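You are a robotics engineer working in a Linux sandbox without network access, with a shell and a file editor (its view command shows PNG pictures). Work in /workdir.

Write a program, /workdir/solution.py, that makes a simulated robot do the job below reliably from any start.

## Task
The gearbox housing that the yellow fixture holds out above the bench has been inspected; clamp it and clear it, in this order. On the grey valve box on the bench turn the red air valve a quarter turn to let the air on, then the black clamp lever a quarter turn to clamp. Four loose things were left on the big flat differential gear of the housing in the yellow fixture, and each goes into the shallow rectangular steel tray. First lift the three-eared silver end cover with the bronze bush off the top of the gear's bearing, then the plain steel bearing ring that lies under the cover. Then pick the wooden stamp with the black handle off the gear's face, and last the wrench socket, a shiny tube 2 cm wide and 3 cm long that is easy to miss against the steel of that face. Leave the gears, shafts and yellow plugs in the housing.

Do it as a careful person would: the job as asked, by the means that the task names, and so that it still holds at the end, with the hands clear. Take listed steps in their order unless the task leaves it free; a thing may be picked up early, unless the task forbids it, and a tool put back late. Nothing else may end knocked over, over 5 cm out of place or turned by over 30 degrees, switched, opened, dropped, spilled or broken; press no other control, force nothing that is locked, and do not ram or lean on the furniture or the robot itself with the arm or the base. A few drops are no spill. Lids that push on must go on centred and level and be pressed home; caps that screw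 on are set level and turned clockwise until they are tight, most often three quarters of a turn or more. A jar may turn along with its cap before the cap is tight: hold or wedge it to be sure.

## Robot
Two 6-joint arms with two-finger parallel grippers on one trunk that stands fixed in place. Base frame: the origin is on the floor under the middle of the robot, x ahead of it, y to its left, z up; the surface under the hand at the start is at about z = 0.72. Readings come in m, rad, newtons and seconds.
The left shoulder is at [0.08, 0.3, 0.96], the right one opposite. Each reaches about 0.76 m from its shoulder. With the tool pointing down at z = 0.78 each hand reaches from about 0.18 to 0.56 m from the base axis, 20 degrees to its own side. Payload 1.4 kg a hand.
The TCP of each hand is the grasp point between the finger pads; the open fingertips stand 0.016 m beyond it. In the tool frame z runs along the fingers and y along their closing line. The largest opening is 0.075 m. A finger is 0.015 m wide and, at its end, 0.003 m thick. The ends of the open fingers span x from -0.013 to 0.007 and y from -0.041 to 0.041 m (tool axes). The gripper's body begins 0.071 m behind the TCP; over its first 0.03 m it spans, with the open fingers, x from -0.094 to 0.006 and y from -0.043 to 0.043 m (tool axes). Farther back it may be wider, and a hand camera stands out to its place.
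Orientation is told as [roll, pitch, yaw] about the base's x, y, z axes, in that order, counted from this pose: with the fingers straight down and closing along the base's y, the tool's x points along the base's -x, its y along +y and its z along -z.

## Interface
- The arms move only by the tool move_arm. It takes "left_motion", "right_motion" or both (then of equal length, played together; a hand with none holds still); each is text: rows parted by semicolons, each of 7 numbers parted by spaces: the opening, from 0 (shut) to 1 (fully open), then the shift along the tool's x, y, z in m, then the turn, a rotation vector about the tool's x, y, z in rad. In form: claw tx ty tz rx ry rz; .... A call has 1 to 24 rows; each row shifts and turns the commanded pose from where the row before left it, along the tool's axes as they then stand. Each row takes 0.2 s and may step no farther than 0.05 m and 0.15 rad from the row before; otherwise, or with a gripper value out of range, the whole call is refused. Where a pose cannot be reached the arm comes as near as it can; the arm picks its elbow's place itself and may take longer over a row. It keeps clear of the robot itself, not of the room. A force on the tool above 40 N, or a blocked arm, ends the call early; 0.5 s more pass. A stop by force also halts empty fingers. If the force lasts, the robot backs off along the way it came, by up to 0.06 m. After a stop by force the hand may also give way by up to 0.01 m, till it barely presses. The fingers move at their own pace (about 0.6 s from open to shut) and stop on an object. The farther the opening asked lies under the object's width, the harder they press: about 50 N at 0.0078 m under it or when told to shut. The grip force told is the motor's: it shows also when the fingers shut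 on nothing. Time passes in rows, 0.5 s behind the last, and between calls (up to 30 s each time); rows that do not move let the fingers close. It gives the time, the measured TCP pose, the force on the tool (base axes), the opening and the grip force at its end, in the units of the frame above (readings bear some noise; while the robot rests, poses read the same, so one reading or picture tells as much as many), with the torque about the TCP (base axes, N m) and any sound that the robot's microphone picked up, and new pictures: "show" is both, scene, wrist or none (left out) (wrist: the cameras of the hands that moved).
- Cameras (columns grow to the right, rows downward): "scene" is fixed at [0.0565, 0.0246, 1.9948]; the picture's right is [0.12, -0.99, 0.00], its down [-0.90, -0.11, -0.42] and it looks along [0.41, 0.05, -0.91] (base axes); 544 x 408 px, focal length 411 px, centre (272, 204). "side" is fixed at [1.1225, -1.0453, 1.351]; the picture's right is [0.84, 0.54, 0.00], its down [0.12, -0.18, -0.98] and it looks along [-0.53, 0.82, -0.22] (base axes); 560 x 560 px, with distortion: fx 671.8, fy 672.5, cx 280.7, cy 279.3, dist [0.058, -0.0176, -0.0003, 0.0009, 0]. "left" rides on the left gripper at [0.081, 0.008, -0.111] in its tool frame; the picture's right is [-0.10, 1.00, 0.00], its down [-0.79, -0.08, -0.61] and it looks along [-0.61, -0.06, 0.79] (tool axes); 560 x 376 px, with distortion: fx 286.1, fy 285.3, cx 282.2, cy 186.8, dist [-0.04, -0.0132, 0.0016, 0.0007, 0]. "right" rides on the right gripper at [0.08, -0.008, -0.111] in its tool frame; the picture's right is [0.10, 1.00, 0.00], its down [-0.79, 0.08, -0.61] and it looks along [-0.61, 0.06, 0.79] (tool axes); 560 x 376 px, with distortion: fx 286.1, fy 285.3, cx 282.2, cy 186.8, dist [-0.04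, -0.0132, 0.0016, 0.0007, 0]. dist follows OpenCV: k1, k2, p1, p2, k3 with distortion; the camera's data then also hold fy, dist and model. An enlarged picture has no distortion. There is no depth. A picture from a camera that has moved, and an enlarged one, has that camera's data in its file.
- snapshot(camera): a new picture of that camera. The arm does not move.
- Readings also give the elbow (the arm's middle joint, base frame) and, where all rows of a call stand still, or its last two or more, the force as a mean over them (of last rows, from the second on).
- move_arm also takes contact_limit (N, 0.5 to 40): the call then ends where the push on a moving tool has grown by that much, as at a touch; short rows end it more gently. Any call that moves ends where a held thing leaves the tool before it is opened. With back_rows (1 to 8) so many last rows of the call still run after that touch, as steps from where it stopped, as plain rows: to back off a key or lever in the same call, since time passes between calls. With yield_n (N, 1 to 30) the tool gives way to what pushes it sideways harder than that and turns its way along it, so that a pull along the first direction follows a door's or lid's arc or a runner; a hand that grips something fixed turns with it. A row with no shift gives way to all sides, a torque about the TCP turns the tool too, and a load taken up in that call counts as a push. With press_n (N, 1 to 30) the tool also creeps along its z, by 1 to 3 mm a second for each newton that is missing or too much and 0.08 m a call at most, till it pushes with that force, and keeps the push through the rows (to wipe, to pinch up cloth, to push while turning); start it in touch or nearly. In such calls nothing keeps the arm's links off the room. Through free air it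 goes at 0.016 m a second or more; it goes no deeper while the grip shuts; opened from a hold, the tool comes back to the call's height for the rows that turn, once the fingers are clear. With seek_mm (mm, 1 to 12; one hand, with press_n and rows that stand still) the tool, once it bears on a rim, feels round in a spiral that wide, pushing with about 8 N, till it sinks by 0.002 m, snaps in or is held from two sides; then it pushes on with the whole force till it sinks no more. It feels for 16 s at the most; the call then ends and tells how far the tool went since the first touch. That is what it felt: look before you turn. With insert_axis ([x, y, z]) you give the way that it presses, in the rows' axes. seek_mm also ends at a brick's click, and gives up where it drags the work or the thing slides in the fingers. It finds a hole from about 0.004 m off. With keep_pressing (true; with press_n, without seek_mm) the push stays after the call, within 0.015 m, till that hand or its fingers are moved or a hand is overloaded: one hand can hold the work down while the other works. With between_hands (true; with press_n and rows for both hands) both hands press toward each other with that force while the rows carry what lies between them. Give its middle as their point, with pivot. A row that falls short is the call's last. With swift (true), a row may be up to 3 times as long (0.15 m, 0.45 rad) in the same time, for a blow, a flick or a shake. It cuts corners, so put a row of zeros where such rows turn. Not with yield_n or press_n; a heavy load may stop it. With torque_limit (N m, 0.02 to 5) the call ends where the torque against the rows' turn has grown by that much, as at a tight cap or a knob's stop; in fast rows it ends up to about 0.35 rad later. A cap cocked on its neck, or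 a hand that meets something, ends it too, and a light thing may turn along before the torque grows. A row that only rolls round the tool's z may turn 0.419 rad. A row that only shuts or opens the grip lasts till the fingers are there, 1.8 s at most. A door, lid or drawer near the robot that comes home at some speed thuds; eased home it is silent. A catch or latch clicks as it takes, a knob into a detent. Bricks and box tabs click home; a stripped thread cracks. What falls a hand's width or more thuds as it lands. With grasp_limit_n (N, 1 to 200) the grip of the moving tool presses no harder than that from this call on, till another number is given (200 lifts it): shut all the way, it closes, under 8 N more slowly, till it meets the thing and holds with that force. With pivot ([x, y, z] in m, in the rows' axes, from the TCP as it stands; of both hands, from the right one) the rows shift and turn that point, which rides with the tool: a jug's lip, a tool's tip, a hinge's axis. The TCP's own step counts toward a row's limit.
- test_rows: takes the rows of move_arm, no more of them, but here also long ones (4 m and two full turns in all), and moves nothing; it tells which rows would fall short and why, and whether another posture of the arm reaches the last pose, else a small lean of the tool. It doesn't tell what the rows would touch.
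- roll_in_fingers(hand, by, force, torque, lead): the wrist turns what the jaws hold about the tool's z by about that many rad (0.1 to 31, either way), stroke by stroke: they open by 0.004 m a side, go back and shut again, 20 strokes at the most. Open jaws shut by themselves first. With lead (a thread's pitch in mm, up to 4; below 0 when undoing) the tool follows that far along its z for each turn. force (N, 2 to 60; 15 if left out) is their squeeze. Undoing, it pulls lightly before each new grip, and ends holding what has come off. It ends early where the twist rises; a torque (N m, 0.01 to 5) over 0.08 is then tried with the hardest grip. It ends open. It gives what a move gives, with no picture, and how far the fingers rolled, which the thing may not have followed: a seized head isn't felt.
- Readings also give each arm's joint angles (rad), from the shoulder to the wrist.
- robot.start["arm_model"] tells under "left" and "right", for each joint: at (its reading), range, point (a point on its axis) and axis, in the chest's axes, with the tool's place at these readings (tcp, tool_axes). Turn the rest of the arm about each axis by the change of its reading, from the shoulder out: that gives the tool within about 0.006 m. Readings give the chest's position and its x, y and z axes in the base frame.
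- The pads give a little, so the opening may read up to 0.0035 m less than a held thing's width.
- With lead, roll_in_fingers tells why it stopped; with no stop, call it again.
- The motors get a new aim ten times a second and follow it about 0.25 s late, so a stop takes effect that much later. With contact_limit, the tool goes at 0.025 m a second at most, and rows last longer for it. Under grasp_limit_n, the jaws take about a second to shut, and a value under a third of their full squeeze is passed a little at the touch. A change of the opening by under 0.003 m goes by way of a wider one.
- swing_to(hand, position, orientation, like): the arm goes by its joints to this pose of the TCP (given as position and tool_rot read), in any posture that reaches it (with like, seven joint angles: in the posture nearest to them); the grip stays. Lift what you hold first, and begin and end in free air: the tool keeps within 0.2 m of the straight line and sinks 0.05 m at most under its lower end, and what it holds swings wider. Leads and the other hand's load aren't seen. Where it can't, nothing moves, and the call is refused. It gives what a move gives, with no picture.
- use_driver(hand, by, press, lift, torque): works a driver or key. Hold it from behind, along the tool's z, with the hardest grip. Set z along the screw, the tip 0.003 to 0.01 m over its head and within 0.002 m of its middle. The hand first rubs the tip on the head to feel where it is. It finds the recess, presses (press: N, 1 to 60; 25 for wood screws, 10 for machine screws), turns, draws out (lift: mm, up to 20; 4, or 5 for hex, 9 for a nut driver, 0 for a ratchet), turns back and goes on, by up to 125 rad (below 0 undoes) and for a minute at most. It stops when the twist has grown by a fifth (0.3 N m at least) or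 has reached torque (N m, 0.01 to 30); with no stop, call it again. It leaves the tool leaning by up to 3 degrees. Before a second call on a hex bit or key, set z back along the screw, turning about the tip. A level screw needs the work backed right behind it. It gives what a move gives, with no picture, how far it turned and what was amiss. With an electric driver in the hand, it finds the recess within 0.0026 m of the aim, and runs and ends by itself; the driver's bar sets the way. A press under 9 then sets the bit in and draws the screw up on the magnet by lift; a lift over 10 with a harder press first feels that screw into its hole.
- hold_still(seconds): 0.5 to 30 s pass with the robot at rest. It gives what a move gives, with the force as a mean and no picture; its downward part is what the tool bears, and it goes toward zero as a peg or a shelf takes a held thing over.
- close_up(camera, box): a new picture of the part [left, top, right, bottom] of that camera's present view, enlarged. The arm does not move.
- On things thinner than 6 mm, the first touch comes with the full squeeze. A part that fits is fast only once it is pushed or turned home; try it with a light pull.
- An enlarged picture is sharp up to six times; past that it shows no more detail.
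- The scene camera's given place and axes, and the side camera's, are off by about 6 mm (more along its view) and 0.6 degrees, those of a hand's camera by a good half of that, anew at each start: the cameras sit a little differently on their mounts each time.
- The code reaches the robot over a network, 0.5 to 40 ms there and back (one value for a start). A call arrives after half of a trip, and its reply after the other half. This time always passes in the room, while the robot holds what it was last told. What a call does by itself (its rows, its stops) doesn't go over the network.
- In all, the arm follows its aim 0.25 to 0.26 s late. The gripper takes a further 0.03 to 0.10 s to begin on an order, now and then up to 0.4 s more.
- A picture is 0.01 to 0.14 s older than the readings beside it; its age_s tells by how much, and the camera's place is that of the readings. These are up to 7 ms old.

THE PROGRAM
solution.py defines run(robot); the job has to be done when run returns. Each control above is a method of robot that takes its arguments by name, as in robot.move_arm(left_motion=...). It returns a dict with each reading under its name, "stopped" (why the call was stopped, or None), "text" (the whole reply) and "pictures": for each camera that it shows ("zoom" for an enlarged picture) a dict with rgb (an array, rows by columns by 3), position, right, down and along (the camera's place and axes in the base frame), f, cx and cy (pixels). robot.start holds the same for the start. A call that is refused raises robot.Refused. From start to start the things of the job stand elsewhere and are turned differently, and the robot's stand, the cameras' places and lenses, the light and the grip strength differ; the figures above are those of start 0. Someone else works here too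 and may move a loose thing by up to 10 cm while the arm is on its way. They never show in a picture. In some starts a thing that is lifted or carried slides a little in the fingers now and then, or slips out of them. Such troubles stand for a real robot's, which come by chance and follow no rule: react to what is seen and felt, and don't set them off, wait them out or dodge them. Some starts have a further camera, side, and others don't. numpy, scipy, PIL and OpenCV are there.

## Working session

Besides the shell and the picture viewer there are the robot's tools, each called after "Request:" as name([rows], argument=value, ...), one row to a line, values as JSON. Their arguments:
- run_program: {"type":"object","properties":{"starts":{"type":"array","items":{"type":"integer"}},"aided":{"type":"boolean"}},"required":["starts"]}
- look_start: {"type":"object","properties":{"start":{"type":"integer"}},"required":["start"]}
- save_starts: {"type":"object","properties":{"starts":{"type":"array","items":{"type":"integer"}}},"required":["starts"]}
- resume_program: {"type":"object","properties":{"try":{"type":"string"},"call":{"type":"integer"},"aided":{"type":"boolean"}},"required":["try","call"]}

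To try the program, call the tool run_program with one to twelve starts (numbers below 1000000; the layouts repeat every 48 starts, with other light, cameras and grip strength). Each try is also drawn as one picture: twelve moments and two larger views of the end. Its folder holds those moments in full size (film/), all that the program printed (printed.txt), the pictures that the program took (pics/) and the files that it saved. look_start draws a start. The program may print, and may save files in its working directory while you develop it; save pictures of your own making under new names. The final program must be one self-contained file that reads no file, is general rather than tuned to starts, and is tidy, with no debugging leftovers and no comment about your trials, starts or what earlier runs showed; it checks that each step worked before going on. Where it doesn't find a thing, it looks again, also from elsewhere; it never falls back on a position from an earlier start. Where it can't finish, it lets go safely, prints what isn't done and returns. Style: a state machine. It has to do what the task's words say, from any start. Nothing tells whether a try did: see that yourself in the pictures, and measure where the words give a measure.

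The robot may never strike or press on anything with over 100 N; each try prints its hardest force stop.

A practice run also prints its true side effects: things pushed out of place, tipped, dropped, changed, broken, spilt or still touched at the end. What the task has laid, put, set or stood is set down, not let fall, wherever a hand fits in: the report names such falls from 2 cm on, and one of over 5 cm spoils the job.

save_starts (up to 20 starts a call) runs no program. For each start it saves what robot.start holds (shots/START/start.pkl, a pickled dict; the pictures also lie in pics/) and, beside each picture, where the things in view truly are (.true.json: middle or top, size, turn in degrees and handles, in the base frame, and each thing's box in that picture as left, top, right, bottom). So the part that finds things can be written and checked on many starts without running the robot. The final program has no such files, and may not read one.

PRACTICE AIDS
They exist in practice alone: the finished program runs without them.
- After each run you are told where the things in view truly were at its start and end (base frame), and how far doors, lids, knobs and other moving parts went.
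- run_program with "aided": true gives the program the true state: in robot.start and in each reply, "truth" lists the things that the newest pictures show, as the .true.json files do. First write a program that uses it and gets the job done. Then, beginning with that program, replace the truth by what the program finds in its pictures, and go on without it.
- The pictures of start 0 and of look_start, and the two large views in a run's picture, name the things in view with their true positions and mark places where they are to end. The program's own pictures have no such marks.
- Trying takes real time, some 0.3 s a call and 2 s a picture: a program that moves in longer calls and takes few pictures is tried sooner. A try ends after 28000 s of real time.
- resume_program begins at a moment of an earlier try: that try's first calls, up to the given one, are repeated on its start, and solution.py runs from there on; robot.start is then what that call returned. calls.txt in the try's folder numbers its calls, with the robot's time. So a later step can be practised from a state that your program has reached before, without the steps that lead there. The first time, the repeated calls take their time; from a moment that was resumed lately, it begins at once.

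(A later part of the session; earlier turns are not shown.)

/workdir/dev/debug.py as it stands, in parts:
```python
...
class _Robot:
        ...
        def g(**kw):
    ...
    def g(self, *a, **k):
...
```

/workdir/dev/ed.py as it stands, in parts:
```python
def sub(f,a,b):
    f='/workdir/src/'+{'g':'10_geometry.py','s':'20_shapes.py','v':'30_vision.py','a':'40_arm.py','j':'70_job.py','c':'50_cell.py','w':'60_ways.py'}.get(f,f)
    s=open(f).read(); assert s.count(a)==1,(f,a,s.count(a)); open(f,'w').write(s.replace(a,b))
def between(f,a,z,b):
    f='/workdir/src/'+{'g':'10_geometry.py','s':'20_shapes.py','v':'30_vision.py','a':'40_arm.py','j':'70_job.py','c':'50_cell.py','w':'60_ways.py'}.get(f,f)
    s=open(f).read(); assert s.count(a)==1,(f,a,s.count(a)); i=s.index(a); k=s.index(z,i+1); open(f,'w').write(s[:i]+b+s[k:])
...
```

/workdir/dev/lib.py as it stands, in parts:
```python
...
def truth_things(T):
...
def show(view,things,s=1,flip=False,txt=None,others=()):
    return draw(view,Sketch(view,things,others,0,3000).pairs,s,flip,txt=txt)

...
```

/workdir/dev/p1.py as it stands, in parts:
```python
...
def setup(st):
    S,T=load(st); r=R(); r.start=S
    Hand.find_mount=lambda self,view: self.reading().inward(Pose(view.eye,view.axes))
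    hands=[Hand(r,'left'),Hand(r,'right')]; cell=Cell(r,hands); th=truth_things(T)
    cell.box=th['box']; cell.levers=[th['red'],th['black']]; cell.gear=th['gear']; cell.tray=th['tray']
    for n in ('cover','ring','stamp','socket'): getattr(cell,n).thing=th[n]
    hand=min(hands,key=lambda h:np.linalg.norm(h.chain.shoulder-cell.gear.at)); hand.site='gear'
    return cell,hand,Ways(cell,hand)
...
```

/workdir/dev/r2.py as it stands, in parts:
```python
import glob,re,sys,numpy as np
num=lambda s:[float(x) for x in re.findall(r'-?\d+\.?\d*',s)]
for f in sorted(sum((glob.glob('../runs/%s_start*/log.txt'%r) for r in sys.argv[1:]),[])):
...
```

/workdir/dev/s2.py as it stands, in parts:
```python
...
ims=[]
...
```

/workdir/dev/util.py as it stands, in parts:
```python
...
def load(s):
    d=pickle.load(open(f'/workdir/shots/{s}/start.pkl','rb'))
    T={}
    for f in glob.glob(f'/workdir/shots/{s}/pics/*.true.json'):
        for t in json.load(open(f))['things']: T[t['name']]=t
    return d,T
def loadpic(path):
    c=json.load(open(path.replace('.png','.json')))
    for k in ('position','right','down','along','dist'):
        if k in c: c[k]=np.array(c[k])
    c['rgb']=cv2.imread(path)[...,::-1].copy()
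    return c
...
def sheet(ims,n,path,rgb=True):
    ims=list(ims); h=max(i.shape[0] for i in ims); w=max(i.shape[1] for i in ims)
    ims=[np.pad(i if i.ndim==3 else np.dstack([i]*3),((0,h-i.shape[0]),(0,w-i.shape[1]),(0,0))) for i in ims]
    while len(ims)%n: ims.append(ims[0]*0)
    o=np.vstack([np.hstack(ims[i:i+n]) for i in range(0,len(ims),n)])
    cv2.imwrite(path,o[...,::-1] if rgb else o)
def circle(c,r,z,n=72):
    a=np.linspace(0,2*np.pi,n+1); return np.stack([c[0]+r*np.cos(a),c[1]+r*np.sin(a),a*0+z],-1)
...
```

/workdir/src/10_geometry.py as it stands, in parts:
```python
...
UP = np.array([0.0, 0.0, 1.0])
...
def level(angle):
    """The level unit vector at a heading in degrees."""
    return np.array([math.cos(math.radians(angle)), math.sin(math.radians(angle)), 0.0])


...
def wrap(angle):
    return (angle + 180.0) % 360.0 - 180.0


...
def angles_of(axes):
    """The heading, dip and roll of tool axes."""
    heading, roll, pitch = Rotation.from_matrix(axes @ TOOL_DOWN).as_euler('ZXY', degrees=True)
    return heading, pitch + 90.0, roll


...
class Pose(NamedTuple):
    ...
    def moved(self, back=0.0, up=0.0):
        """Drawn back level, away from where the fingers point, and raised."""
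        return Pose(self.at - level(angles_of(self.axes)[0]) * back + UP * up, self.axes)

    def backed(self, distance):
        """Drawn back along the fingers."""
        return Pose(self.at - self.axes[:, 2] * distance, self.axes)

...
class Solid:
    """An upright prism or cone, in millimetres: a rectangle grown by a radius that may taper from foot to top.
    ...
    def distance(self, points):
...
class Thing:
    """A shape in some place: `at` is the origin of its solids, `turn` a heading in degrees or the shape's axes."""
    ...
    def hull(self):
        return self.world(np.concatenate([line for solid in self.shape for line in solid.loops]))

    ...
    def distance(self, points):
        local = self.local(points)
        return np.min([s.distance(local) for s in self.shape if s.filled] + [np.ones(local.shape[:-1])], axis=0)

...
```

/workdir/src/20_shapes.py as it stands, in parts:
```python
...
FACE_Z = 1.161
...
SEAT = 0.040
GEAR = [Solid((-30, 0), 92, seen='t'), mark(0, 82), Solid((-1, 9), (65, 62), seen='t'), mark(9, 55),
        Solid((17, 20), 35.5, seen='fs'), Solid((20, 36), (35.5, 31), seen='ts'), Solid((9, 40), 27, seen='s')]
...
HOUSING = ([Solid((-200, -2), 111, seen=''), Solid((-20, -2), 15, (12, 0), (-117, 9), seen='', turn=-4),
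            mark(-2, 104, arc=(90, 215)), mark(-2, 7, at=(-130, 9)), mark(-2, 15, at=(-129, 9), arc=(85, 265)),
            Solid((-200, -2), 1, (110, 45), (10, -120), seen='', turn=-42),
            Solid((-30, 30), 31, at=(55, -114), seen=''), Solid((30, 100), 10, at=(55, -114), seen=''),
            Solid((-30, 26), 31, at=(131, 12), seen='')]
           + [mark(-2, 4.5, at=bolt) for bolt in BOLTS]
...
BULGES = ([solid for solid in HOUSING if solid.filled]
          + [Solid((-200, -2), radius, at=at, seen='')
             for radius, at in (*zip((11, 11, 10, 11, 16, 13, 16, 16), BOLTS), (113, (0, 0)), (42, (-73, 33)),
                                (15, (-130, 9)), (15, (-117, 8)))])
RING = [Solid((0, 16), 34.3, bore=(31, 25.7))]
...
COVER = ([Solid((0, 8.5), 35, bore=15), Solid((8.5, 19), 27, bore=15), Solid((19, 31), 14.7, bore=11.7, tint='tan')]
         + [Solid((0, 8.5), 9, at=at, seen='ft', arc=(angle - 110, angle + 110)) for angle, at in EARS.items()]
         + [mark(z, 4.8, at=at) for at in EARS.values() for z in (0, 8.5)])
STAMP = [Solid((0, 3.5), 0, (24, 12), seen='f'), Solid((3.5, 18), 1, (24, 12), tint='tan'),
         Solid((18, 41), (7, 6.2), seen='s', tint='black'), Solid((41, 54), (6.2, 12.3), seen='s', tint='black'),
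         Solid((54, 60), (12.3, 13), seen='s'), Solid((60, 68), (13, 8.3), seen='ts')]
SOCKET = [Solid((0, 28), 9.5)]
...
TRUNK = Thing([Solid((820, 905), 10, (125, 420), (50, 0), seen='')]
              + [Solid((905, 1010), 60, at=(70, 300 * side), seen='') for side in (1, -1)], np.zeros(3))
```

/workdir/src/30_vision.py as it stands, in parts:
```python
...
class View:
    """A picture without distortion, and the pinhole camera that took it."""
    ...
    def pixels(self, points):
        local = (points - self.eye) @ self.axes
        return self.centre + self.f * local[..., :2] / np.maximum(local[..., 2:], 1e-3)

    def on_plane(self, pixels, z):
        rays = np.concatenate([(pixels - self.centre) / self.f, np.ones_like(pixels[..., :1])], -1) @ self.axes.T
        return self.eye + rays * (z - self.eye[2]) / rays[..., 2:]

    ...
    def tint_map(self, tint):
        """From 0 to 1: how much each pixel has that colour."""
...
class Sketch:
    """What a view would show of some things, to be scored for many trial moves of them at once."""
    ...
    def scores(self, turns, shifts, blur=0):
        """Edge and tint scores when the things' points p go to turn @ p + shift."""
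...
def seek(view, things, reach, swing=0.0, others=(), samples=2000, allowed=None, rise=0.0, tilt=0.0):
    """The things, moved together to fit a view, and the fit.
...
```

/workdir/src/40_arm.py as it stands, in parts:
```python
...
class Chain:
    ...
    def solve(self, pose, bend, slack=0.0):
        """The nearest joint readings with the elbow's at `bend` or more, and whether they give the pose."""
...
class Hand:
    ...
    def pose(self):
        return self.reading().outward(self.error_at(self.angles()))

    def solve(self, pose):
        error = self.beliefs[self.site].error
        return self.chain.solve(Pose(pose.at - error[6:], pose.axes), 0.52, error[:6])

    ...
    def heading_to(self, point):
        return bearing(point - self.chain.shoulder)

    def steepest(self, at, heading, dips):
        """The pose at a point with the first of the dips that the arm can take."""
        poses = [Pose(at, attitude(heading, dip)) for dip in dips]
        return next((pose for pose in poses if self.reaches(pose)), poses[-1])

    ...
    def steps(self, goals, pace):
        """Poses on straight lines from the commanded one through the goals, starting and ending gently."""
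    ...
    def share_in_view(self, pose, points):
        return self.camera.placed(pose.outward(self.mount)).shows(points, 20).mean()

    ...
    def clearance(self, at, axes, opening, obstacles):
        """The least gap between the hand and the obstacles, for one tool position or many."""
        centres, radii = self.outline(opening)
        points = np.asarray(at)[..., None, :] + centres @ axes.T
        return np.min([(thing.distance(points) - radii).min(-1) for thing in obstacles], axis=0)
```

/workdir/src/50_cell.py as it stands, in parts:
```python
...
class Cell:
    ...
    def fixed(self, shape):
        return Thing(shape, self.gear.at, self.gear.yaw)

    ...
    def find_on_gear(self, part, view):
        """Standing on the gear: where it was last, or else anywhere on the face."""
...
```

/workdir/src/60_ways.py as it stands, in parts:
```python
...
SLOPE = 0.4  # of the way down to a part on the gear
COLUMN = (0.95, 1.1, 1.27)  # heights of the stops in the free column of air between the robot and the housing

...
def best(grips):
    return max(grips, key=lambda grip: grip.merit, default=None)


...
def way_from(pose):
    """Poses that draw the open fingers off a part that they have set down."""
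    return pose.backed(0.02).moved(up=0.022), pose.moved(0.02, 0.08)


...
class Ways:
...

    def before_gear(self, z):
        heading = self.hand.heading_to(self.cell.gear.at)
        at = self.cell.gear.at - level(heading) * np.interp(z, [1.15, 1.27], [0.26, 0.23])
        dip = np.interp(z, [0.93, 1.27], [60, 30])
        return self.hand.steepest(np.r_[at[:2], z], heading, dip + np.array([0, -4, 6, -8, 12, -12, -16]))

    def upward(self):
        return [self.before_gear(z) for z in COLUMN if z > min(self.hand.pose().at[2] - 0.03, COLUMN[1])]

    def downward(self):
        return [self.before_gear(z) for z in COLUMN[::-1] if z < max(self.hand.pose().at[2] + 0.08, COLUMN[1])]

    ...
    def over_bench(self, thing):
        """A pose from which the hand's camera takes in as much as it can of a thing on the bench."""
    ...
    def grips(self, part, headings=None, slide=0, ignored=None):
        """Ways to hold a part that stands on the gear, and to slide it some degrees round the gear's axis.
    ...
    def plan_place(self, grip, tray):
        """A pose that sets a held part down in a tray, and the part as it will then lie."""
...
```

```bash
cd /workdir/dev; export PYTHONPATH=.:$PYTHONPATH; grep -E "seek inspection stamp" ../runs/043_start64/log.txt | head -12 | cut -c1-140; grep -E "TRUTH inspection stamp" ../runs/043_start64/log.txt | head -1;  grep -E "seek inspection stamp" ../runs/043_start211/log.txt | head -8 | cut -c1-140; cat sh2.py; ls ../runs/046_start26/pics | head -40 | tr '\n' ' '
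```

```text
[ 86.7]   seek inspection stamp [15] at [ 774.4  306.8 1161. ] yaw -89 moved [92.1 -0.8  0. ] e 0.19 t 0.47
[ 86.7]   seek inspection stamp [16] at [ 773.8  298.6 1161. ] yaw -97 moved [-0.6 -8.2  0. ] e 0.23 t 0.51
[ 86.7]   seek inspection stamp [17] at [ 774.4  306.8 1161. ] yaw -89 moved [92.1 -0.8  0. ] e 0.19 t 0.47
[183.9]   seek inspection stamp [32] at [ 774.   298.8 1161. ] yaw -98 moved [91.7 -8.8  0. ] e 0.24 t 0.51
[183.9]   seek inspection stamp [33] at [ 774.   298.7 1161. ] yaw -97 moved [ 0. -0.  0.] e 0.22 t 0.51
[183.9]   seek inspection stamp [34] at [ 774.   298.8 1161. ] yaw -98 moved [91.7 -8.8  0. ] e 0.24 t 0.51
[260.0]   seek inspection stamp [46] at [ 610.8  266.  1161. ] yaw -56 moved [-71.5 -41.6   0. ] e 0.60 t 0.41
[260.0]   seek inspection stamp [47] at [ 610.8  265.9 1161. ] yaw -56 moved [-0.  -0.1  0. ] e 0.63 t 0.41
[282.7]   seek inspection stamp [51] at [ 613.7  265.3 1161. ] yaw -56 moved [ 2.9 -0.6  0. ] e 0.54 t 0.59
[287.4]   seek inspection stamp [53] at [ 613.2  265.3 1161. ] yaw -56 moved [ 2.4 -0.6  0. ] e 0.55 t 0.58
[332.5]   seek inspection stamp [57] at [461.6  29.4 724. ] yaw -98 moved [-7.3  2.3  0. ] e 0.47 t 0.76
[  0.0]     TRUTH inspection stamp [ 608.  258. 1195.] -59.0 tilt 0 [1.161, 1.229]
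[ 84.2]   seek inspection stamp [15] at [ 581.7 -285.8 1161. ] yaw 76 moved [-77.  19.   0.] e 0.27 t 0.62
[ 84.2]   seek inspection stamp [16] at [ 581.9 -285.1 1161. ] yaw 75 moved [0.2 0.7 0. ] e 0.34 t 0.52
[ 84.2]   seek inspection stamp [17] at [ 581.7 -285.8 1161. ] yaw 76 moved [-77.  19.   0.] e 0.27 t 0.62
[168.7]   seek inspection stamp [32] at [ 581.8 -285.8 1161. ] yaw 75 moved [-76.9  18.9   0. ] e 0.25 t 0.60
[168.7]   seek inspection stamp [33] at [ 581.8 -285.4 1161. ] yaw 75 moved [-0.   0.4  0. ] e 0.31 t 0.58
[168.7]   seek inspection stamp [34] at [ 581.8 -285.8 1161. ] yaw 75 moved [-76.9  18.9   0. ] e 0.25 t 0.60
[208.3]   seek inspection stamp [42] at [ 581.2 -285.1 1161. ] yaw 74 moved [-77.6  19.6   0. ] e 0.51 t 0.44
[208.3]   seek inspection stamp [43] at [ 580.7 -287.3 1161. ] yaw 74 moved [-0.5 -2.2  0. ] e 0.23 t 0.69
import sys,cv2,glob,numpy as np
from util import sheet
ims=[]
for a in sys.argv[3:]:
    run,ns=a.split(':')
    for n in ns.split(','):
        im=cv2.imread(glob.glob(f'/workdir/runs/{run}/d{int(n):03d}.jpg')[0]); w=int(sys.argv[2]); im=cv2.resize(im,(w,im.shape[0]*w//im.shape[1]),interpolation=cv2.INTER_AREA)
        cv2.putText(im,run+':'+n,(4,14),0,0.45,(0,255,255),1); ims.append(im)
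sheet(ims,int(sys.argv[1]),'/tmp/v/a.png',rgb=False)
000_left.json 000_left.png 000_right.json 000_right.png 000_scene.json 000_scene.png 000_side.json 000_side.png 001_zoom.json 001_zoom.png 002_zoom.json 002_zoom.png 003_zoom.json 003_zoom.png 007_right.json 007_right.png 033_right.json 033_right.png 060_right.json 060_right.png 064_scene.json 064_scene.png 066_scene.json 066_scene.png 068_scene.json 068_scene.png 070_scene.json 070_scene.png 071_zoom.json 071_zoom.png 074_left.json 074_left.png 077_left.json 077_left.png 082_left.json 082_left.png 086_left.json 086_left.png 098_scene.json 098_scene.png 
```

```bash
cd /workdir/dev; export PYTHONPATH=.:$PYTHONPATH; python sh2.py 3 500 046_start26:14,29 043_start64:16,33 043_start211:16,43
```

```text
(no output)
```

View /tmp/v/a.png

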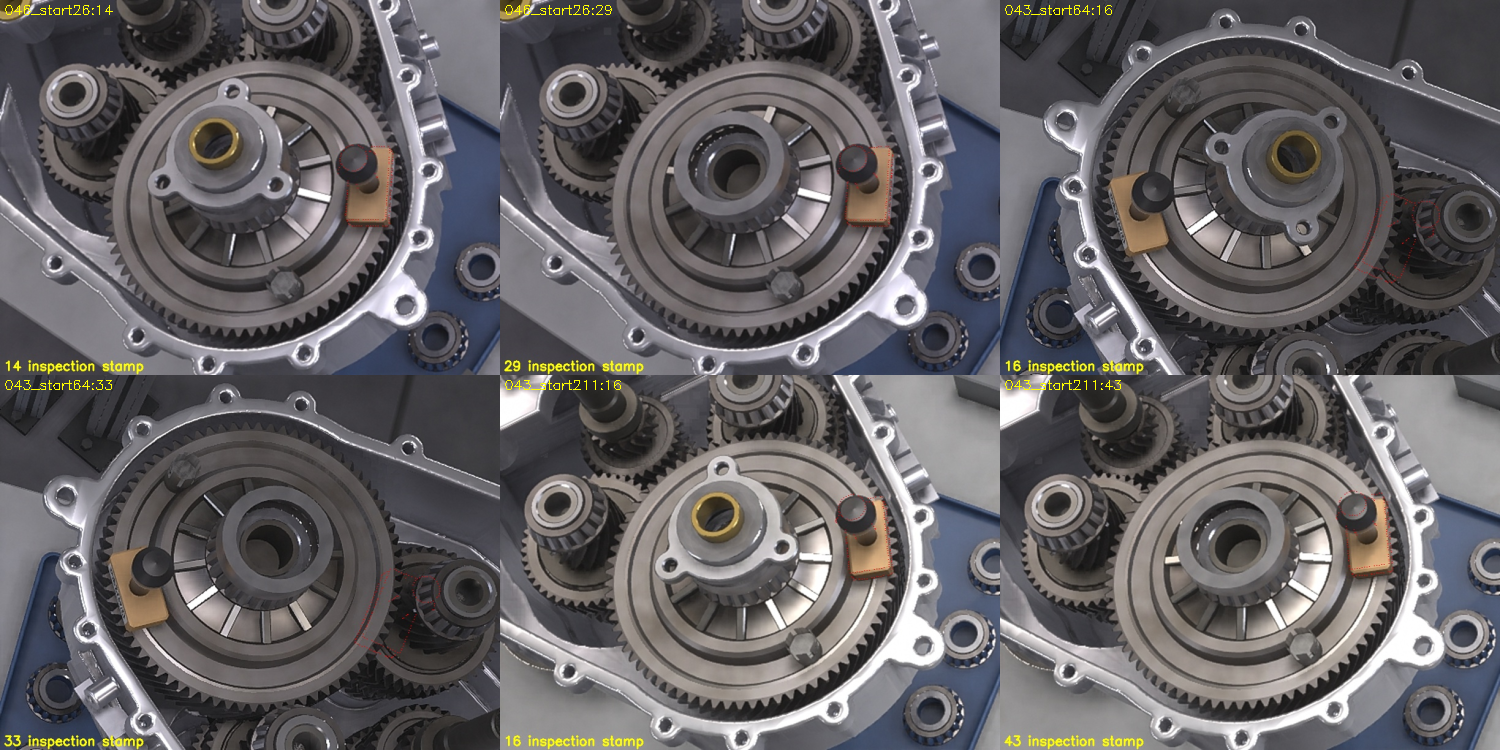

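```bash
cd /workdir/dev; export PYTHONPATH=.:$PYTHONPATH; cat lib.py | head -50; cat ../runs/046_start26/pics/071_zoom.json | head -c 700; cat ed.py
```

```text
import glob as _g
for _f in sorted(_g.glob('/workdir/src/*.py')): exec(compile(open(_f).read(),_f,'exec'))
from util import load,loadpic,sheet
import glob,time,pickle,json
np.set_printoptions(suppress=True,linewidth=200,precision=4)
def draw(view,pairs,s=1,flip=False,col=(255,0,0),im=None,txt=None):
    if im is None: im=cv2.resize(view.rgb,None,fx=s,fy=s,interpolation=cv2.INTER_CUBIC) if s!=1 else view.rgb.copy()
    if pairs is not None and len(pairs):
      for u,v in np.rint((view.pixels(pairs[:,0])+0.5)*s-0.5).astype(int):
        if 0<=u<im.shape[1] and 0<=v<im.shape[0]: im[v,u]=col; im[v,max(u-1,0)]=col
    if flip: im=im[::-1,::-1].copy()
    if txt: cv2.putText(im,txt,(4,16),0,0.5,(255,255,0),1,cv2.LINE_AA)
    return im
def truth_things(T):
    g=np.array(T['bearing outer ring']['centre']); yaw=T['bearing outer ring']['yaw']+90
    gear=Thing(GEAR+HOUSING,[g[0],g[1],FACE_Z],yaw)
    foot=lambda n:[*T[n]['centre'][:2],T[n]['foot_top_z'][0]]
    return dict(gear=gear,ring=Thing(RING,foot('bearing outer ring')),cover=Thing(COVER,foot('bearing end cover')),
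      stamp=Thing(STAMP,foot('inspection stamp'),T['inspection stamp']['yaw']),socket=Thing(SOCKET,foot('socket')),
      tray=Thing(TRAY,foot('steel drip tray'),T['steel drip tray']['yaw']),box=Thing(VALVE_BOX,T['red air valve']['pivot'],yaw),
      red=Thing(lever('red'),T['red air valve']['pivot'],yaw-90),black=Thing(lever('black'),T['black clamp lever']['pivot'],yaw))

def show(view,things,s=1,flip=False,txt=None,others=()):
    return draw(view,Sketch(view,things,others,0,3000).pairs,s,flip,txt=txt)

SH={'COVER':COVER,'RING':RING,'STAMP':STAMP,'SOCKET':SOCKET,'TRAY':TRAY,'VALVE_BOX':VALVE_BOX,'gear':GEAR+HOUSING,'red':lever('red'),'black':lever('black')}
def loadlook(f):
    L=pickle.load(open(f,'rb')); rgb=cv2.imdecode(L['jpg'],1)
    a=L['axes']; v=View(dict(position=L['eye'],right=a[:,0],down=a[:,1],along=a[:,2],f=L['f'],cx=L['centre'][0]+.5,cy=L['centre'][1]+.5,rgb=rgb))
    L['view']=v; L['th']=[Thing(SH[n],at,yaw) for n,at,yaw in L['things']]; L['names']=[t[0] for t in L['things']]; L['file']=f
    return L
def crop(view,things,box,s,txt=None):
    im=show(view,things,s); x0,y0,x1,y1=box; im=im[y0*s:y1*s,x0*s:x1*s][::-1,::-1].copy()
    if txt: cv2.putText(im,txt,(4,16),0,0.5,(255,255,0),1,cv2.LINE_AA)
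    return im
{"position": [0.2885, 0.3398, 1.9914], "right": [-0.8536, -0.5209, 0.0], "down": [-0.4845, 0.7939, -0.3674], "along": [0.1914, -0.3136, -0.9301], "f": 1418.2, "cx": 670.5, "cy": 109.1, "age_s": 0.022}def sub(f,a,b):
    f='/workdir/src/'+{'g':'10_geometry.py','s':'20_shapes.py','v':'30_vision.py','a':'40_arm.py','j':'70_job.py','c':'50_cell.py','w':'60_ways.py'}.get(f,f)
    s=open(f).read(); assert s.count(a)==1,(f,a,s.count(a)); open(f,'w').write(s.replace(a,b))
def between(f,a,z,b):
    f='/workdir/src/'+{'g':'10_geometry.py','s':'20_shapes.py','v':'30_vision.py','a':'40_arm.py','j':'70_job.py','c':'50_cell.py','w':'60_ways.py'}.get(f,f)
    s=open(f).read(); assert s.count(a)==1,(f,a,s.count(a)); i=s.index(a); k=s.index(z,i+1); open(f,'w').write(s[:i]+b+s[k:])
g,s,v,a,j,c,w='gsvajcw'
```

```bash
cd /workdir/dev; export PYTHONPATH=.:$PYTHONPATH; cat util.py | head -30; cat > mkabove.py <<'EOF'
# collects the close-ups of the gear from earlier runs, with the truth
from lib import *
import os,re
num=lambda s:[float(x) for x in re.findall(r'-?\d+\.?\d*',s)]
out=[]; seen=set()
for d in sorted(glob.glob('../runs/0*_start*'))[::-1]:
    st=int(d.split('start')[1])
    if st in seen or not os.path.exists(d+'/log.txt') or int(d.split('/')[2][:3])<30: continue
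    S,T=load(st%48); th=truth_things(T); got=[]
    for f in sorted(glob.glob(d+'/pics/*_zoom.json')):
        p=json.load(open(f)); p['rgb']=cv2.imread(f[:-4]+'png')[...,::-1]; v=View(p)
        c=v.on_plane(v.size/2,FACE_Z); r=np.linalg.norm(c-v.eye)*v.size[1]/2/v.f
        if np.linalg.norm(c-th['gear'].at)<0.035 and 0.12<r<0.14: got.append(f)
        if len(got)==2: break
    if got: seen.add(st)
    for f in got:
        p=json.load(open(f)); p['rgb']=cv2.imread(f[:-4]+'png')[...,::-1]; v=View(p)
        (g,),fit=seek(v,[Thing(GEAR,th['gear'].at)],0.025,samples=4000)
        off=g.at-th['gear'].at
        out.append(dict(f=f,st=st,gear=g.at,yaw=th['gear'].yaw,stamp=th['stamp'].at+off,syaw=th['stamp'].yaw,socket=th['socket'].at+off,k=got.index(f)))
        print(f,'%.2f'%fit.edges,(off*1000).round(),flush=True)
pickle.dump(out,open('above.pkl','wb'))
EOF
python mkabove.py | awk '{printf "%s %s|", substr($1,9,14), $2} END{print NR}'
```

```text
import numpy as np, pickle, json, glob, cv2
def load(s):
    d=pickle.load(open(f'/workdir/shots/{s}/start.pkl','rb'))
    T={}
    for f in glob.glob(f'/workdir/shots/{s}/pics/*.true.json'):
        for t in json.load(open(f))['things']: T[t['name']]=t
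    return d,T
def loadpic(path):
    c=json.load(open(path.replace('.png','.json')))
    for k in ('position','right','down','along','dist'):
        if k in c: c[k]=np.array(c[k])
    c['rgb']=cv2.imread(path)[...,::-1].copy()
    return c
def proj(c,P):
    d=np.asarray(P,float)-c['position']; z=d@c['along']; x=d@c['right']/z; y=d@c['down']/z
    if 'dist' in c:
        k1,k2,p1,p2,k3=c['dist']; r=x*x+y*y; g=1+k1*r+k2*r*r+k3*r**3
        x,y=x*g+2*p1*x*y+p2*(r+2*x*x), y*g+p1*(r+2*y*y)+2*p2*x*y
    return np.stack([c['cx']+c['f']*x,c['cy']+c.get('fy',c['f'])*y],-1)
def rectify(c,ctr,z,half,res):
    n=int(2*half/res); g=(np.arange(n)-(n-1)/2)*res
    X=ctr[0]-g[:,None]+0*g[None]; Y=ctr[1]-g[None]+0*g[:,None]
    uv=proj(c,np.stack([X,Y,X*0+z],-1)).astype(np.float32)-0.5
    return cv2.remap(c['rgb'],uv[...,0],uv[...,1],cv2.INTER_CUBIC)
def sheet(ims,n,path,rgb=True):
    ims=list(ims); h=max(i.shape[0] for i in ims); w=max(i.shape[1] for i in ims)
    ims=[np.pad(i if i.ndim==3 else np.dstack([i]*3),((0,h-i.shape[0]),(0,w-i.shape[1]),(0,0))) for i in ims]
    while len(ims)%n: ims.append(ims[0]*0)
    o=np.vstack([np.hstack(ims[i:i+n]) for i in range(0,len(ims),n)])
    cv2.imwrite(path,o[...,::-1] if rgb else o)
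046_start31/pi 0.39|046_start31/pi 0.45|046_start29/pi 0.44|046_start29/pi 0.45|046_start27/pi 0.34|046_start27/pi 0.33|046_start26/pi 0.35|046_start26/pi 0.36|046_start25/pi 0.44|046_start25/pi 0.48|046_start24/pi 0.44|046_start24/pi 0.46|046_start23/pi 0.26|046_start23/pi 0.31|046_start21/pi 0.34|046_start21/pi 0.34|045_start40/pi 0.31|045_start40/pi 0.36|045_start36/pi 0.49|045_start36/pi 0.50|045_start22/pi 0.29|045_start22/pi 0.35|045_start13/pi 0.35|045_start13/pi 0.39|045_start11/pi 0.46|045_start11/pi 0.47|044_start17/pi 0.45|044_start17/pi 0.49|043_start64/pi 0.37|043_start64/pi 0.39|043_start62/pi 0.50|043_start62/pi 0.52|043_start52/pi 0.42|043_start52/pi 0.47|043_start211/p 0.50|043_start211/p 0.54|043_start163/p 0.39|043_start163/p 0.41|043_start103/p 0.46|043_start103/p 0.46|042_start14/pi 0.42|042_start14/pi 0.42|042_start10/pi 0.32|042_start10/pi 0.33|041_start93/pi 0.44|041_start93/pi 0.50|041_start68/pi 0.29|041_start68/pi 0.36|041_start67/pi 0.41|041_start67/pi 0.43|041_start50/pi 0.44|041_start50/pi 0.47|041_start131/p 0.42|041_start131/p 0.46|041_start115/p 0.39|041_start115/p 0.42|040_start8/pic 0.36|040_start8/pic 0.38|040_start61/pi 0.36|040_start61/pi 0.41|040_start55/pi 0.38|040_start55/pi 0.45|040_start116/p 0.40|040_start116/p 0.44|039_start9/pic 0.49|039_start9/pic 0.52|039_start5/pic 0.42|039_start5/pic 0.45|039_start33/pi 0.33|039_start33/pi 0.37|039_start30/pi 0.46|039_start30/pi 0.51|039_start28/pi 0.33|039_start28/pi 0.34|039_start18/pi 0.36|039_start18/pi 0.43|039_start12/pi 0.38|039_start12/pi 0.39|038_start84/pi 0.42|038_start84/pi 0.49|038_start58/pi 0.39|038_start58/pi 0.44|038_start54/pi 0.39|038_start54/pi 0.37|038_start51/pi 0.36|038_start51/pi 0.41|038_start110/p 0.43|038_start110/p 0.48|038_start107/p 0.34|038_start107/p 0.33|034_start4/pic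 0.48|034_start4/pic 0.50|034_start2/pic 0.45|034_start2/pic 0.47|031_start0/pic 0.26|95
```

```bash
cd /workdir/dev; export PYTHONPATH=.:$PYTHONPATH; cat > r3.py <<'EOF'
from lib import *
A=pickle.load(open('above.pkl','rb')); ims=[]
plain=[copy.copy(s) for s in STAMP]
for s in plain: s.tint=None
for a in A:
    if a['k']: continue
    v=View(loadpic(a['f'][:-4]+'png'))
    (t,),fit=seek(v,[Thing(plain,a['stamp'],a['syaw'])],0.002,3,samples=500)
    sk=Sketch(v,[Thing(STAMP,t.at,t.yaw)]); I=np.eye(3)[None]; Z=np.zeros((1,3))
    ts={k:cv2.remap(v.tint_map(k),np.float32(v.pixels(p))[None],None,1).mean() for k,p in sk.spots.items()}
    tone=cv2.remap(v.tone,np.float32(v.pixels(sk.spots['tan']))[None],None,1)[0]; m=np.median(tone,axis=0)
    print(a['st'],'e %.2f'%fit.edges,'blur %.2f %.2f'%(sk.scores(I,Z,2.5)[0,0],sk.scores(I,Z,1.2)[0,0]),{k:round(float(x),2) for k,x in ts.items()},'rg %.2f gb %.2f'%(m[0]-m[1],m[1]-m[2]),((t.at-a['stamp'])*1000).round(1)[:2],'%.0f'%wrap(t.yaw-a['syaw']))
    c=v.pixels(t.at+UP*0.03).astype(int); im=show(v,[t],2)
    for k,p in sk.spots.items():
        for u,w in (v.pixels(p)*2).astype(int): cv2.circle(im,(u,w),1,(0,255,0) if k=='tan' else (0,128,255),-1)
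    ims.append(np.pad(im,((120,120),(120,120),(0,0)))[2*c[1]:2*c[1]+240,2*c[0]+10:2*c[0]+230])
sheet(ims[:18],6,'/tmp/v/a.png')
EOF
python r3.py | sed "s/np.str_//g" | cut -c1-130
```

```text
31 e 0.51 blur 0.28 0.42 {'black': 0.0, 'tan': 0.77} rg 0.18 gb 0.31 [0.5 0.6] -0
29 e 0.57 blur 0.27 0.41 {'black': 0.1, 'tan': 0.73} rg 0.19 gb 0.32 [-0.3  0.8] -1
27 e 0.56 blur 0.26 0.41 {'black': 0.19, 'tan': 0.7} rg 0.18 gb 0.29 [-0.7  1.1] -0
26 e 0.54 blur 0.28 0.41 {'black': 0.18, 'tan': 0.59} rg 0.17 gb 0.27 [-0.2  0.6] 1
25 e 0.59 blur 0.29 0.45 {'black': 0.0, 'tan': 0.73} rg 0.19 gb 0.29 [-0.1  1.8] 0
24 e 0.56 blur 0.26 0.42 {'black': 0.03, 'tan': 0.71} rg 0.18 gb 0.29 [-0.5  1.6] -0
23 e 0.65 blur 0.32 0.50 {'black': 0.0, 'tan': 0.78} rg 0.18 gb 0.31 [-5.   0.9] -1
21 e 0.57 blur 0.28 0.41 {'black': 0.92, 'tan': 0.55} rg 0.17 gb 0.25 [-0.5  0.1] 0
40 e 0.51 blur 0.28 0.42 {'black': 0.0, 'tan': 0.75} rg 0.19 gb 0.31 [0.5 0. ] -1
36 e 0.59 blur 0.27 0.44 {'black': 0.02, 'tan': 0.71} rg 0.18 gb 0.30 [0.3 1.4] -1
22 e 0.49 blur 0.26 0.39 {'black': 0.03, 'tan': 0.73} rg 0.19 gb 0.31 [0.8 0.3] -0
13 e 0.52 blur 0.29 0.44 {'black': 0.0, 'tan': 0.73} rg 0.18 gb 0.30 [-0.4  0.4] -1
11 e 0.47 blur 0.24 0.35 {'black': 0.83, 'tan': 0.59} rg 0.18 gb 0.28 [0.1 1.9] -2
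17 e 0.54 blur 0.25 0.41 {'black': 0.11, 'tan': 0.7} rg 0.18 gb 0.30 [-0.1  0.6] 1
64 e 0.60 blur 0.25 0.41 {'black': 0.08, 'tan': 0.67} rg 0.19 gb 0.30 [-1.8  0. ] -0
62 e 0.38 blur 0.23 0.32 {'black': 0.55, 'tan': 0.61} rg 0.18 gb 0.29 [0.5 1.7] -1
52 e 0.54 blur 0.25 0.38 {'tan': 0.62} rg 0.18 gb 0.28 [-1.   0.7] -0
211 e 0.53 blur 0.27 0.41 {'black': 0.2, 'tan': 0.61} rg 0.17 gb 0.27 [ 0.4 -0.2] -0
163 e 0.63 blur 0.28 0.44 {'tan': 0.38} rg 0.15 gb 0.11 [0.6 0.3] -1
103 e 0.59 blur 0.27 0.41 {'black': 0.31, 'tan': 0.67} rg 0.18 gb 0.30 [-0.7  1.7] -1
14 e 0.57 blur 0.26 0.40 {'tan': 0.34} rg 0.15 gb 0.19 [-0.1  1.8] 0
10 e 0.54 blur 0.28 0.44 {'black': 0.0, 'tan': 0.76} rg 0.18 gb 0.30 [ 0.3 -0.1] 0
93 e 0.53 blur 0.26 0.41 {'black': 0.0, 'tan': 0.78} rg 0.18 gb 0.31 [0.6 0.8] -0
68 e 0.53 blur 0.29 0.43 {'black': 0.06, 'tan': 0.61} rg 0.15 gb 0.31 [-0.6  0.1] -0
67 e 0.62 blur 0.27 0.42 {'tan': 0.41} rg 0.16 gb 0.26 [ 0.3 -0.5] 0
50 e 0.48 blur 0.26 0.39 {'black': 0.0, 'tan': 0.74} rg 0.18 gb 0.31 [1.  1.2] -0
131 e 0.45 blur 0.27 0.38 {'black': 0.0, 'tan': 0.76} rg 0.18 gb 0.32 [0.1 0.9] 0
115 e 0.56 blur 0.28 0.42 {'black': 0.53, 'tan': 0.5} rg 0.17 gb 0.24 [0.5 0. ] 0
8 e 0.60 blur 0.29 0.47 {'black': 0.0, 'tan': 0.74} rg 0.18 gb 0.30 [-0.7  0.6] -0
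61 e 0.49 blur 0.29 0.43 {'black': 0.0, 'tan': 0.73} rg 0.17 gb 0.29 [-0.4  1.1] -2
55 e 0.56 blur 0.30 0.44 {'black': 0.01, 'tan': 0.72} rg 0.19 gb 0.31 [-1.   0.6] -1
116 e 0.59 blur 0.28 0.45 {'black': 0.0, 'tan': 0.74} rg 0.18 gb 0.31 [0.1 0.9] -0
9 e 0.56 blur 0.27 0.44 {'black': 0.0, 'tan': 0.72} rg 0.18 gb 0.30 [0.2 1.2] -0
5 e 0.51 blur 0.26 0.40 {'black': 0.0, 'tan': 0.79} rg 0.18 gb 0.32 [-0.3  0.5] -0
33 e 0.49 blur 0.26 0.37 {'black': 0.66, 'tan': 0.63} rg 0.18 gb 0.29 [-1.9  1.2] -0
30 e 0.56 blur 0.29 0.44 {'black': 0.0, 'tan': 0.77} rg 0.19 gb 0.31 [0.3 1.3] -1
28 e 0.62 blur 0.27 0.44 {'black': 0.01, 'tan': 0.67} rg 0.18 gb 0.29 [-0.7  0.9] 0
18 e 0.49 blur 0.28 0.41 {'black': 0.0, 'tan': 0.77} rg 0.19 gb 0.31 [1.1 1.1] 0
12 e 0.48 blur 0.25 0.36 {'black': 0.73, 'tan': 0.58} rg 0.17 gb 0.26 [-0.9 -0.6] 0
84 e 0.45 blur 0.25 0.37 {'black': 0.55, 'tan': 0.56} rg 0.17 gb 0.25 [0.8 1.9] 0
58 e 0.59 blur 0.30 0.47 {'black': 0.0, 'tan': 0.73} rg 0.18 gb 0.30 [-0.7  1.3] -1
54 e 0.57 blur 0.33 0.46 {'tan': 0.44} rg 0.16 gb 0.23 [-0.7  1.4] 0
51 e 0.53 blur 0.24 0.39 {'black': 0.08, 'tan': 0.71} rg 0.18 gb 0.30 [-0.3  0.5] -0
110 e 0.56 blur 0.30 0.46 {'black': 0.0, 'tan': 0.75} rg 0.18 gb 0.30 [0.2 0.9] 0
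107 e 0.52 blur 0.23 0.38 {'black': 0.04, 'tan': 0.71} rg 0.18 gb 0.29 [0.1 0.5] -1
4 e 0.57 blur 0.25 0.39 {'black': 0.03, 'tan': 0.72} rg 0.19 gb 0.30 [0.3 0.6] 0
2 e 0.50 blur 0.22 0.34 {'black': 0.67, 'tan': 0.62} rg 0.18 gb 0.28 [-0.7  1.6] -1
0 e 0.55 blur 0.31 0.45 {'black': 0.01, 'tan': 0.76} rg 0.19 gb 0.32 [0.7 0.5] -1
```

View /tmp/v/a.png

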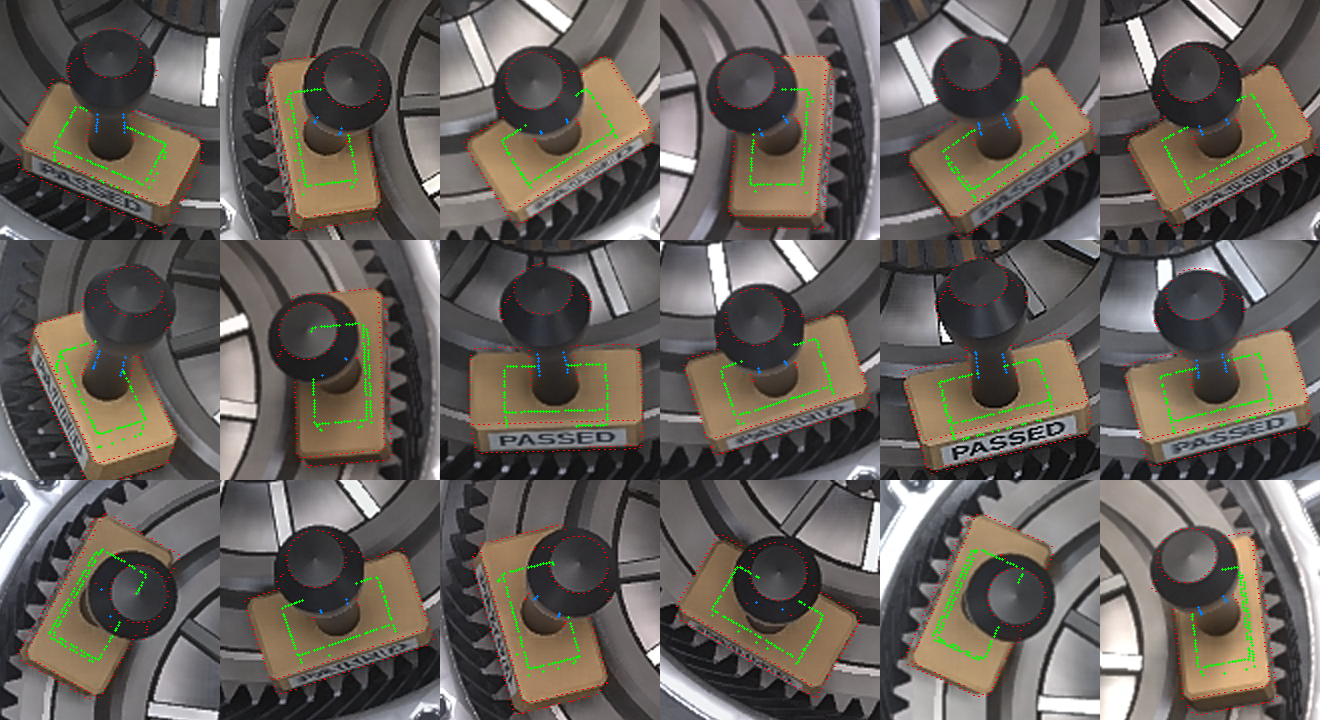

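```bash
cd /workdir/dev; export PYTHONPATH=.:$PYTHONPATH; python - <<'EOF'
from ed import *
sub(s,"""         Solid((18, 41), (7, 6.2), seen='s', tint='black'), Solid((41, 54), (6.2, 12.3), seen='s', tint='black'),
""","""         Solid((18, 41), (7, 6.2), seen='s'), Solid((41, 54), (6.2, 12.3), seen='s'),
""")
EOF
cat > r4.py <<'EOF'
from p1 import *
import sys
A=pickle.load(open('above.pkl','rb')); cell,hand,w=setup(0); res=[]
for a in A[int(sys.argv[1])::2]:
    v=View(loadpic(a['f'][:-4]+'png'))
    cell.gear=Thing(GEAR+HOUSING,a['gear'],a['yaw']); cell.ring.thing=Thing(RING,a['gear']+UP*SEAT); cell.cover.thing=None if a['k'] else Thing(COVER,a['gear']+UP*(SEAT+.016))
    cell.stamp.thing=None; t=time.time(); ok=cell.find_on_gear(cell.stamp,v)
    if not ok: print('MISS',a['f']); continue
    th=cell.stamp.thing; e=Sketch(v,[th]).scores(np.eye(3)[None],np.zeros((1,3)))[:,0]; d=np.linalg.norm(th.at-a['stamp'])*1000
    res.append((e[0],e[1],d,time.time()-t))
    if d>3 or e[0]<0.45: print(a['f'],e.round(2),'%.1f'%d)
print(len(res),np.percentile(res,[0,5,50,100],axis=0))
EOF
python r4.py 0 & python r4.py 1; wait
```

```text
../runs/046_start23/pics/138_zoom.json [0.65 0.76] 5.0
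../runs/043_start62/pics/140_zoom.json [0.43 0.6 ] 1.2
../runs/041_start131/pics/134_zoom.json [0.45 0.75] 1.0
../runs/038_start84/pics/130_zoom.json [0.44 0.56] 2.0
47 [[0.4293 0.3257 0.2165 1.2344]
 [0.457  0.4098 0.409  1.2382]
 [0.5423 0.7081 1.197  1.4761]
 [0.6514 0.8008 5.0309 2.8372]]
../runs/046_start23/pics/087_zoom.json [0.65 0.78] 5.1
../runs/038_start84/pics/078_zoom.json [0.45 0.57] 2.0
48 [[0.4474 0.3415 0.2199 1.186 ]
 [0.4657 0.4177 0.4936 1.2556]
 [0.5436 0.7105 1.1138 1.4779]
 [0.6474 0.7962 5.1088 2.4352]]
```

```bash
cd /workdir/dev; cat > r5.py <<'EOF'
import glob,re,sys,numpy as np
num=lambda s:[float(x) for x in re.findall(r'-?\d+\.?\d*',s)]
for f in sorted(sum((glob.glob('../runs/%s_start*/log.txt'%r) for r in sys.argv[1:]),[])):
    L=open(f).read().split('\n'); out=[]
    for i,l in enumerate(L):
        if 'STATE check_laid' in l:
            mv=[m for m in L[i-12:i] if ' move ' in m][-4:]
            ms=[num(m.split('miss')[1].split('lag')[0]) for m in mv]
            st=any('STOP' in m for m in L[i-6:i])
            out.append('%s edge%4.0f down%4.0f off%4.0f%s'%(l.split()[-3][:3],ms[0][2],ms[1][2],ms[2][2],'*' if st else ' '))
    tr=[num(l.split('tray')[1])[:2] for l in L if 'TRUTH steel' in l]
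    print('%-13s'%f.split('/')[2],' | '.join(out),'tray',np.subtract(tr[-1],tr[0]) if tr else '')
EOF
python r5.py 043 046; grep -n -A4 "^\[157.1\]" ../runs/046_start23/moves.txt | cut -c1-260; grep -B3 -A8 "237.8\]" ../runs/046_start27/log.txt | cut -c1-170 | head -20
```

```text
043_start103  cov edge  -0 down -12 off   3  | rin edge   1 down   1 off   2  | sta edge   1 down  -4 off   2  | soc edge   0 down  -1 off   4  tray [0. 0.]
043_start163  cov edge   0 down  -7 off   2  | rin edge   0 down  -2 off   1  | sta edge -10 down -12 off   1  | soc edge -12 down -14 off  -0  tray [-1.  4.]
043_start211  cov edge  -2 down  -8 off   0  | rin edge  -0 down  -2 off   0  | sta edge -20 down -11 off  -0  | soc edge  -4 down  -6 off  -0  tray [-1. 10.]
043_start52   rin edge   0 down  -2 off   5  | sta edge  -0 down  -5 off   8  | sta edge  -2 down  -3 off   9  | soc edge   0 down  -1 off   5  tray [0. 0.]
043_start62   cov edge  -2 down  -6 off   5  | rin edge   2 down  -0 off   2  | sta edge  -2 down  -8 off   5  | soc edge   3 down  -1 off   6  tray [0. 0.]
043_start64   cov edge   1 down -13 off   6  | rin edge  -6 down -11 off   3  | sta edge  -3 down  -6 off   3  | soc edge  -2 down  -4 off   3  tray [0. 0.]
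046_start21   cov edge   2 down  -9 off   3  | rin edge  -0 down  -4 off   4  | sta edge  -0 down -11 off   3  | soc edge  -4 down -13 off  10  tray [0. 0.]
046_start23   cov edge  -2 down -18 off  23* | rin edge   3 down  -5 off  19  | sta edge  -4 down  -5 off  21  | soc edge  -8 down -20 off  20  tray [-6.  6.]
046_start24   cov edge  -1 down -16 off   3  | rin edge  -0 down  -7 off   1  | sta edge  -3 down -14 off   4  | soc edge  -1 down  -9 off   5  tray [0. 0.]
046_start25   cov edge  -0 down -12 off   3  | rin edge   2 down  -6 off   2  | sta edge  -3 down -15 off   3  | soc edge   2 down  -6 off   4  tray [0. 0.]
046_start26   cov edge   0 down -10 off   4  | sta edge  -4 down -14 off   2  | soc edge  -4 down -12 off   5  tray [0. 0.]
046_start27   cov edge   1 down -17 off   7  | rin edge   0 down   2 off   6* | sta edge  -3 down -13 off   4  | soc edge  -1 down  -9 off  10  tray [0. 0.]
046_start29   cov edge   2 down -15 off   3  | rin edge   1 down  -1 off   3* | sta edge  -1 down -10 off   3  | soc edge  -4 down -11 off   5  tray [0. 0.]
046_start31   cov edge  -0 down -13 off   6  | rin edge  -3 down  -8 off   4  | sta edge  -0 down -11 off   4  | soc edge  -4 down -11 off   9  tray [0. 0.]
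76:[157.1] left 6 cmd [407.8 -14.5 751. ] read-cmd [ 8.1 -7.  18.2] [-2.4 -2.5  0.3] F [-3.   2.7  5.1] w 29.3 [0.81, 0.71, 0.0, 2.22, -0.8, 1.84, 0.2] []
77-[158.9] left 3 cmd [416.1 -22.  770.5] read-cmd [0. 0. 0.] [0. 0. 0.] F [0.5 0.4 0.3] w 45.4 [0.81, 0.71, 0.0, 2.22, -0.8, 1.84, 0.2] ["left hand out of reach, approached as far as the arm can: row 1 (row 1: the arm can't take that pose from this posture; s
78-[160.6] left 6 cmd [393.6  -6.9 791. ] read-cmd [ -7.4   8.7 -22.9] [ 0.1 -0.   0.1] F [ 3.2 -1.3 -6.1] w 45.4 [0.82, 0.63, 0.0, 2.35, -0.78, 1.85, 0.21] []
79-[161.7] left 3 cmd [397.7 -13.8 860.5] read-cmd [-10.8  12.  -27.4] [ 0.8  0.7 -0.1] F [ 2.3 -1.4 -4.7] w 45.4 [0.83, 0.39, 0.0, 2.31, -0.48, 1.85, 0.21] []
80-[164.1] left 9 cmd [309.5  69.6 902. ] read-cmd [ -9.1   9.2 -18.8] [ 0.1 -0.2  0.1] F [-3.4  2.7 -0.7] w 45.4 [0.75, 0.26, 0.0, 1.9, 0.79, 1.59, 0.01] []
[233.4]   move [ 341.3 -160.7  801.3] dip 40 miss [0.5 0.5 0. ] lag [ 2.5 -2.4 -0.3] w 67.4 elbow 1.827
[234.7]   move [ 341.3 -160.7  784.3] dip 40 miss [-0.2 -0.4  0.2] lag [ 2.2 -2.7 -0. ] w 67.4 elbow 1.833
[236.2]   move [ 341.3 -160.7  756.3] dip 40 miss [ 1.3 -1.2  1.7] lag [ 3.4 -3.8  1.8] w 67.4 elbow 1.836
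[237.8]   STOP stopped in row 4 (left hand): the held thing left the tool; the commanded pose is now the measured one
[238.9]   jaws 1.0 0.075 F [ 0.6 -1.7  0. ]
[240.6]   move [ 341.6 -145.4  776.1] dip 40 miss [ 0.2 -0.3  6.5] lag [ 0.1 -0.2  6.6] w 75.0 elbow 1.897
[241.8]   move [ 341.7 -140.7  821.3] dip 40 miss [ 2.2 -0.2  0.2] lag [ 2.3 -0.4  6.9] w 75.0 elbow 1.897
[241.8] STATE check_laid bearing ring real 497
[244.7]   move [ 281.5 -139.4  880. ] dip 82 miss [-2.3 -1.6 -8.8] lag [-0.1 -2.1 -2.4] w 75.0 elbow 0.962
[244.7]     TRUTH bearing outer ring [ 327. -148.  732.] -129.0 tilt 0 [0.724, 0.74]
[244.7]   register tray 39 e 0.47 off [21.9 11.   2.8] [-0.7  5.4 -0.3] change [-0.8  0.5  3.2] [ 0.6 -0.2 -0. ] q [-1.   0.1 -1.   6.1 -1.6 -0.3] [ 28.2 -10.4  -0.1]
[244.7]   seek steel drip tray [] at [ 356.4 -205.5  720. ] yaw 55 moved [-0.2 -0.1  0. ] e 0.72 t 0.00
```

```bash
cd /workdir/dev; export PYTHONPATH=.:$PYTHONPATH; cp -r ../src /workdir/exp/src_046; python - <<'EOF'
from ed import *
between(w,"    def before_gear(self, z):","    def upward(self):",'''    def before_gear(self, z):
        """A stop in the column. A laden hand keeps its dip as well as it can, so that the part stays level."""
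        hand, heading = self.hand, self.hand.heading_to(self.cell.gear.at)
        at = self.cell.gear.at - level(heading) * np.interp(z, [1.15, 1.27], [0.26, 0.23])
        dip = np.interp(z, [0.93, 1.27], [60, 30])
        if hand.laden:
            dip = max(angles_of(hand.pose().axes)[1], np.interp(z, COLUMN[:2], [26, 10]))
        return hand.steepest(np.r_[at[:2], z], heading, dip + np.array([0, -4, 6, -8, 12, *range(-12, -70, -4)]))

''')
sub(w,"COLUMN = (0.95, 1.1, 1.27)","COLUMN = (0.99, 1.1, 1.27)")
sub(w,"pose.backed(0.02).moved(up=0.022)","pose.backed(0.02).moved(up=0.032)")
EOF
cat > r6.py <<'EOF'
from p1 import *
import sys
for st in range(int(sys.argv[1]),48,2):
    cell,hand,w=setup(st); out=[]
    for part in cell.parts:
        g=best(w.grips(part,ignored=cell.stamp)); part.place='astray'; hand.laden=True
        hand.pose=lambda: g.pose
        place,laid=w.plan_place(g,cell.tray); above=place.moved(up=0.08)
        share=hand.share_in_view(above,cell.tray.hull())
        way=w.downward()+([above] if share>0.2 else [w.over_bench(cell.tray),above])
        hand.command=way[0]; P=hand.steps(way[1:],0.02)
        sol=[hand.solve(p) for p in P]
        tr=min(hand.clearance(*p,0.03,[TRUNK]) for p in P); ho=min(cell.fixed(BULGES).distance(p.at) for p in P)
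        out.append('d%2.0f>%2.0f s%.1f T%3.0f H%3.0f e%.1f%s'%(angles_of(g.pose.axes)[1],angles_of(place.axes)[1],share,tr*1000,ho*1000,max(a[2] for a,_ in sol),' ' if all(r for _,r in sol) else '!'))
        part.thing,part.place=laid,'tray'
    print('%2d'%st,' | '.join(out),flush=True)
EOF
python r6.py 0 > /tmp/o0 & python r6.py 1 > /tmp/o1; wait; sort -n /tmp/o0 /tmp/o1
```

```text
Still running in the background as job /tmp/bash_jobs.1000/e3b562907ff6 (pid 11152).
```

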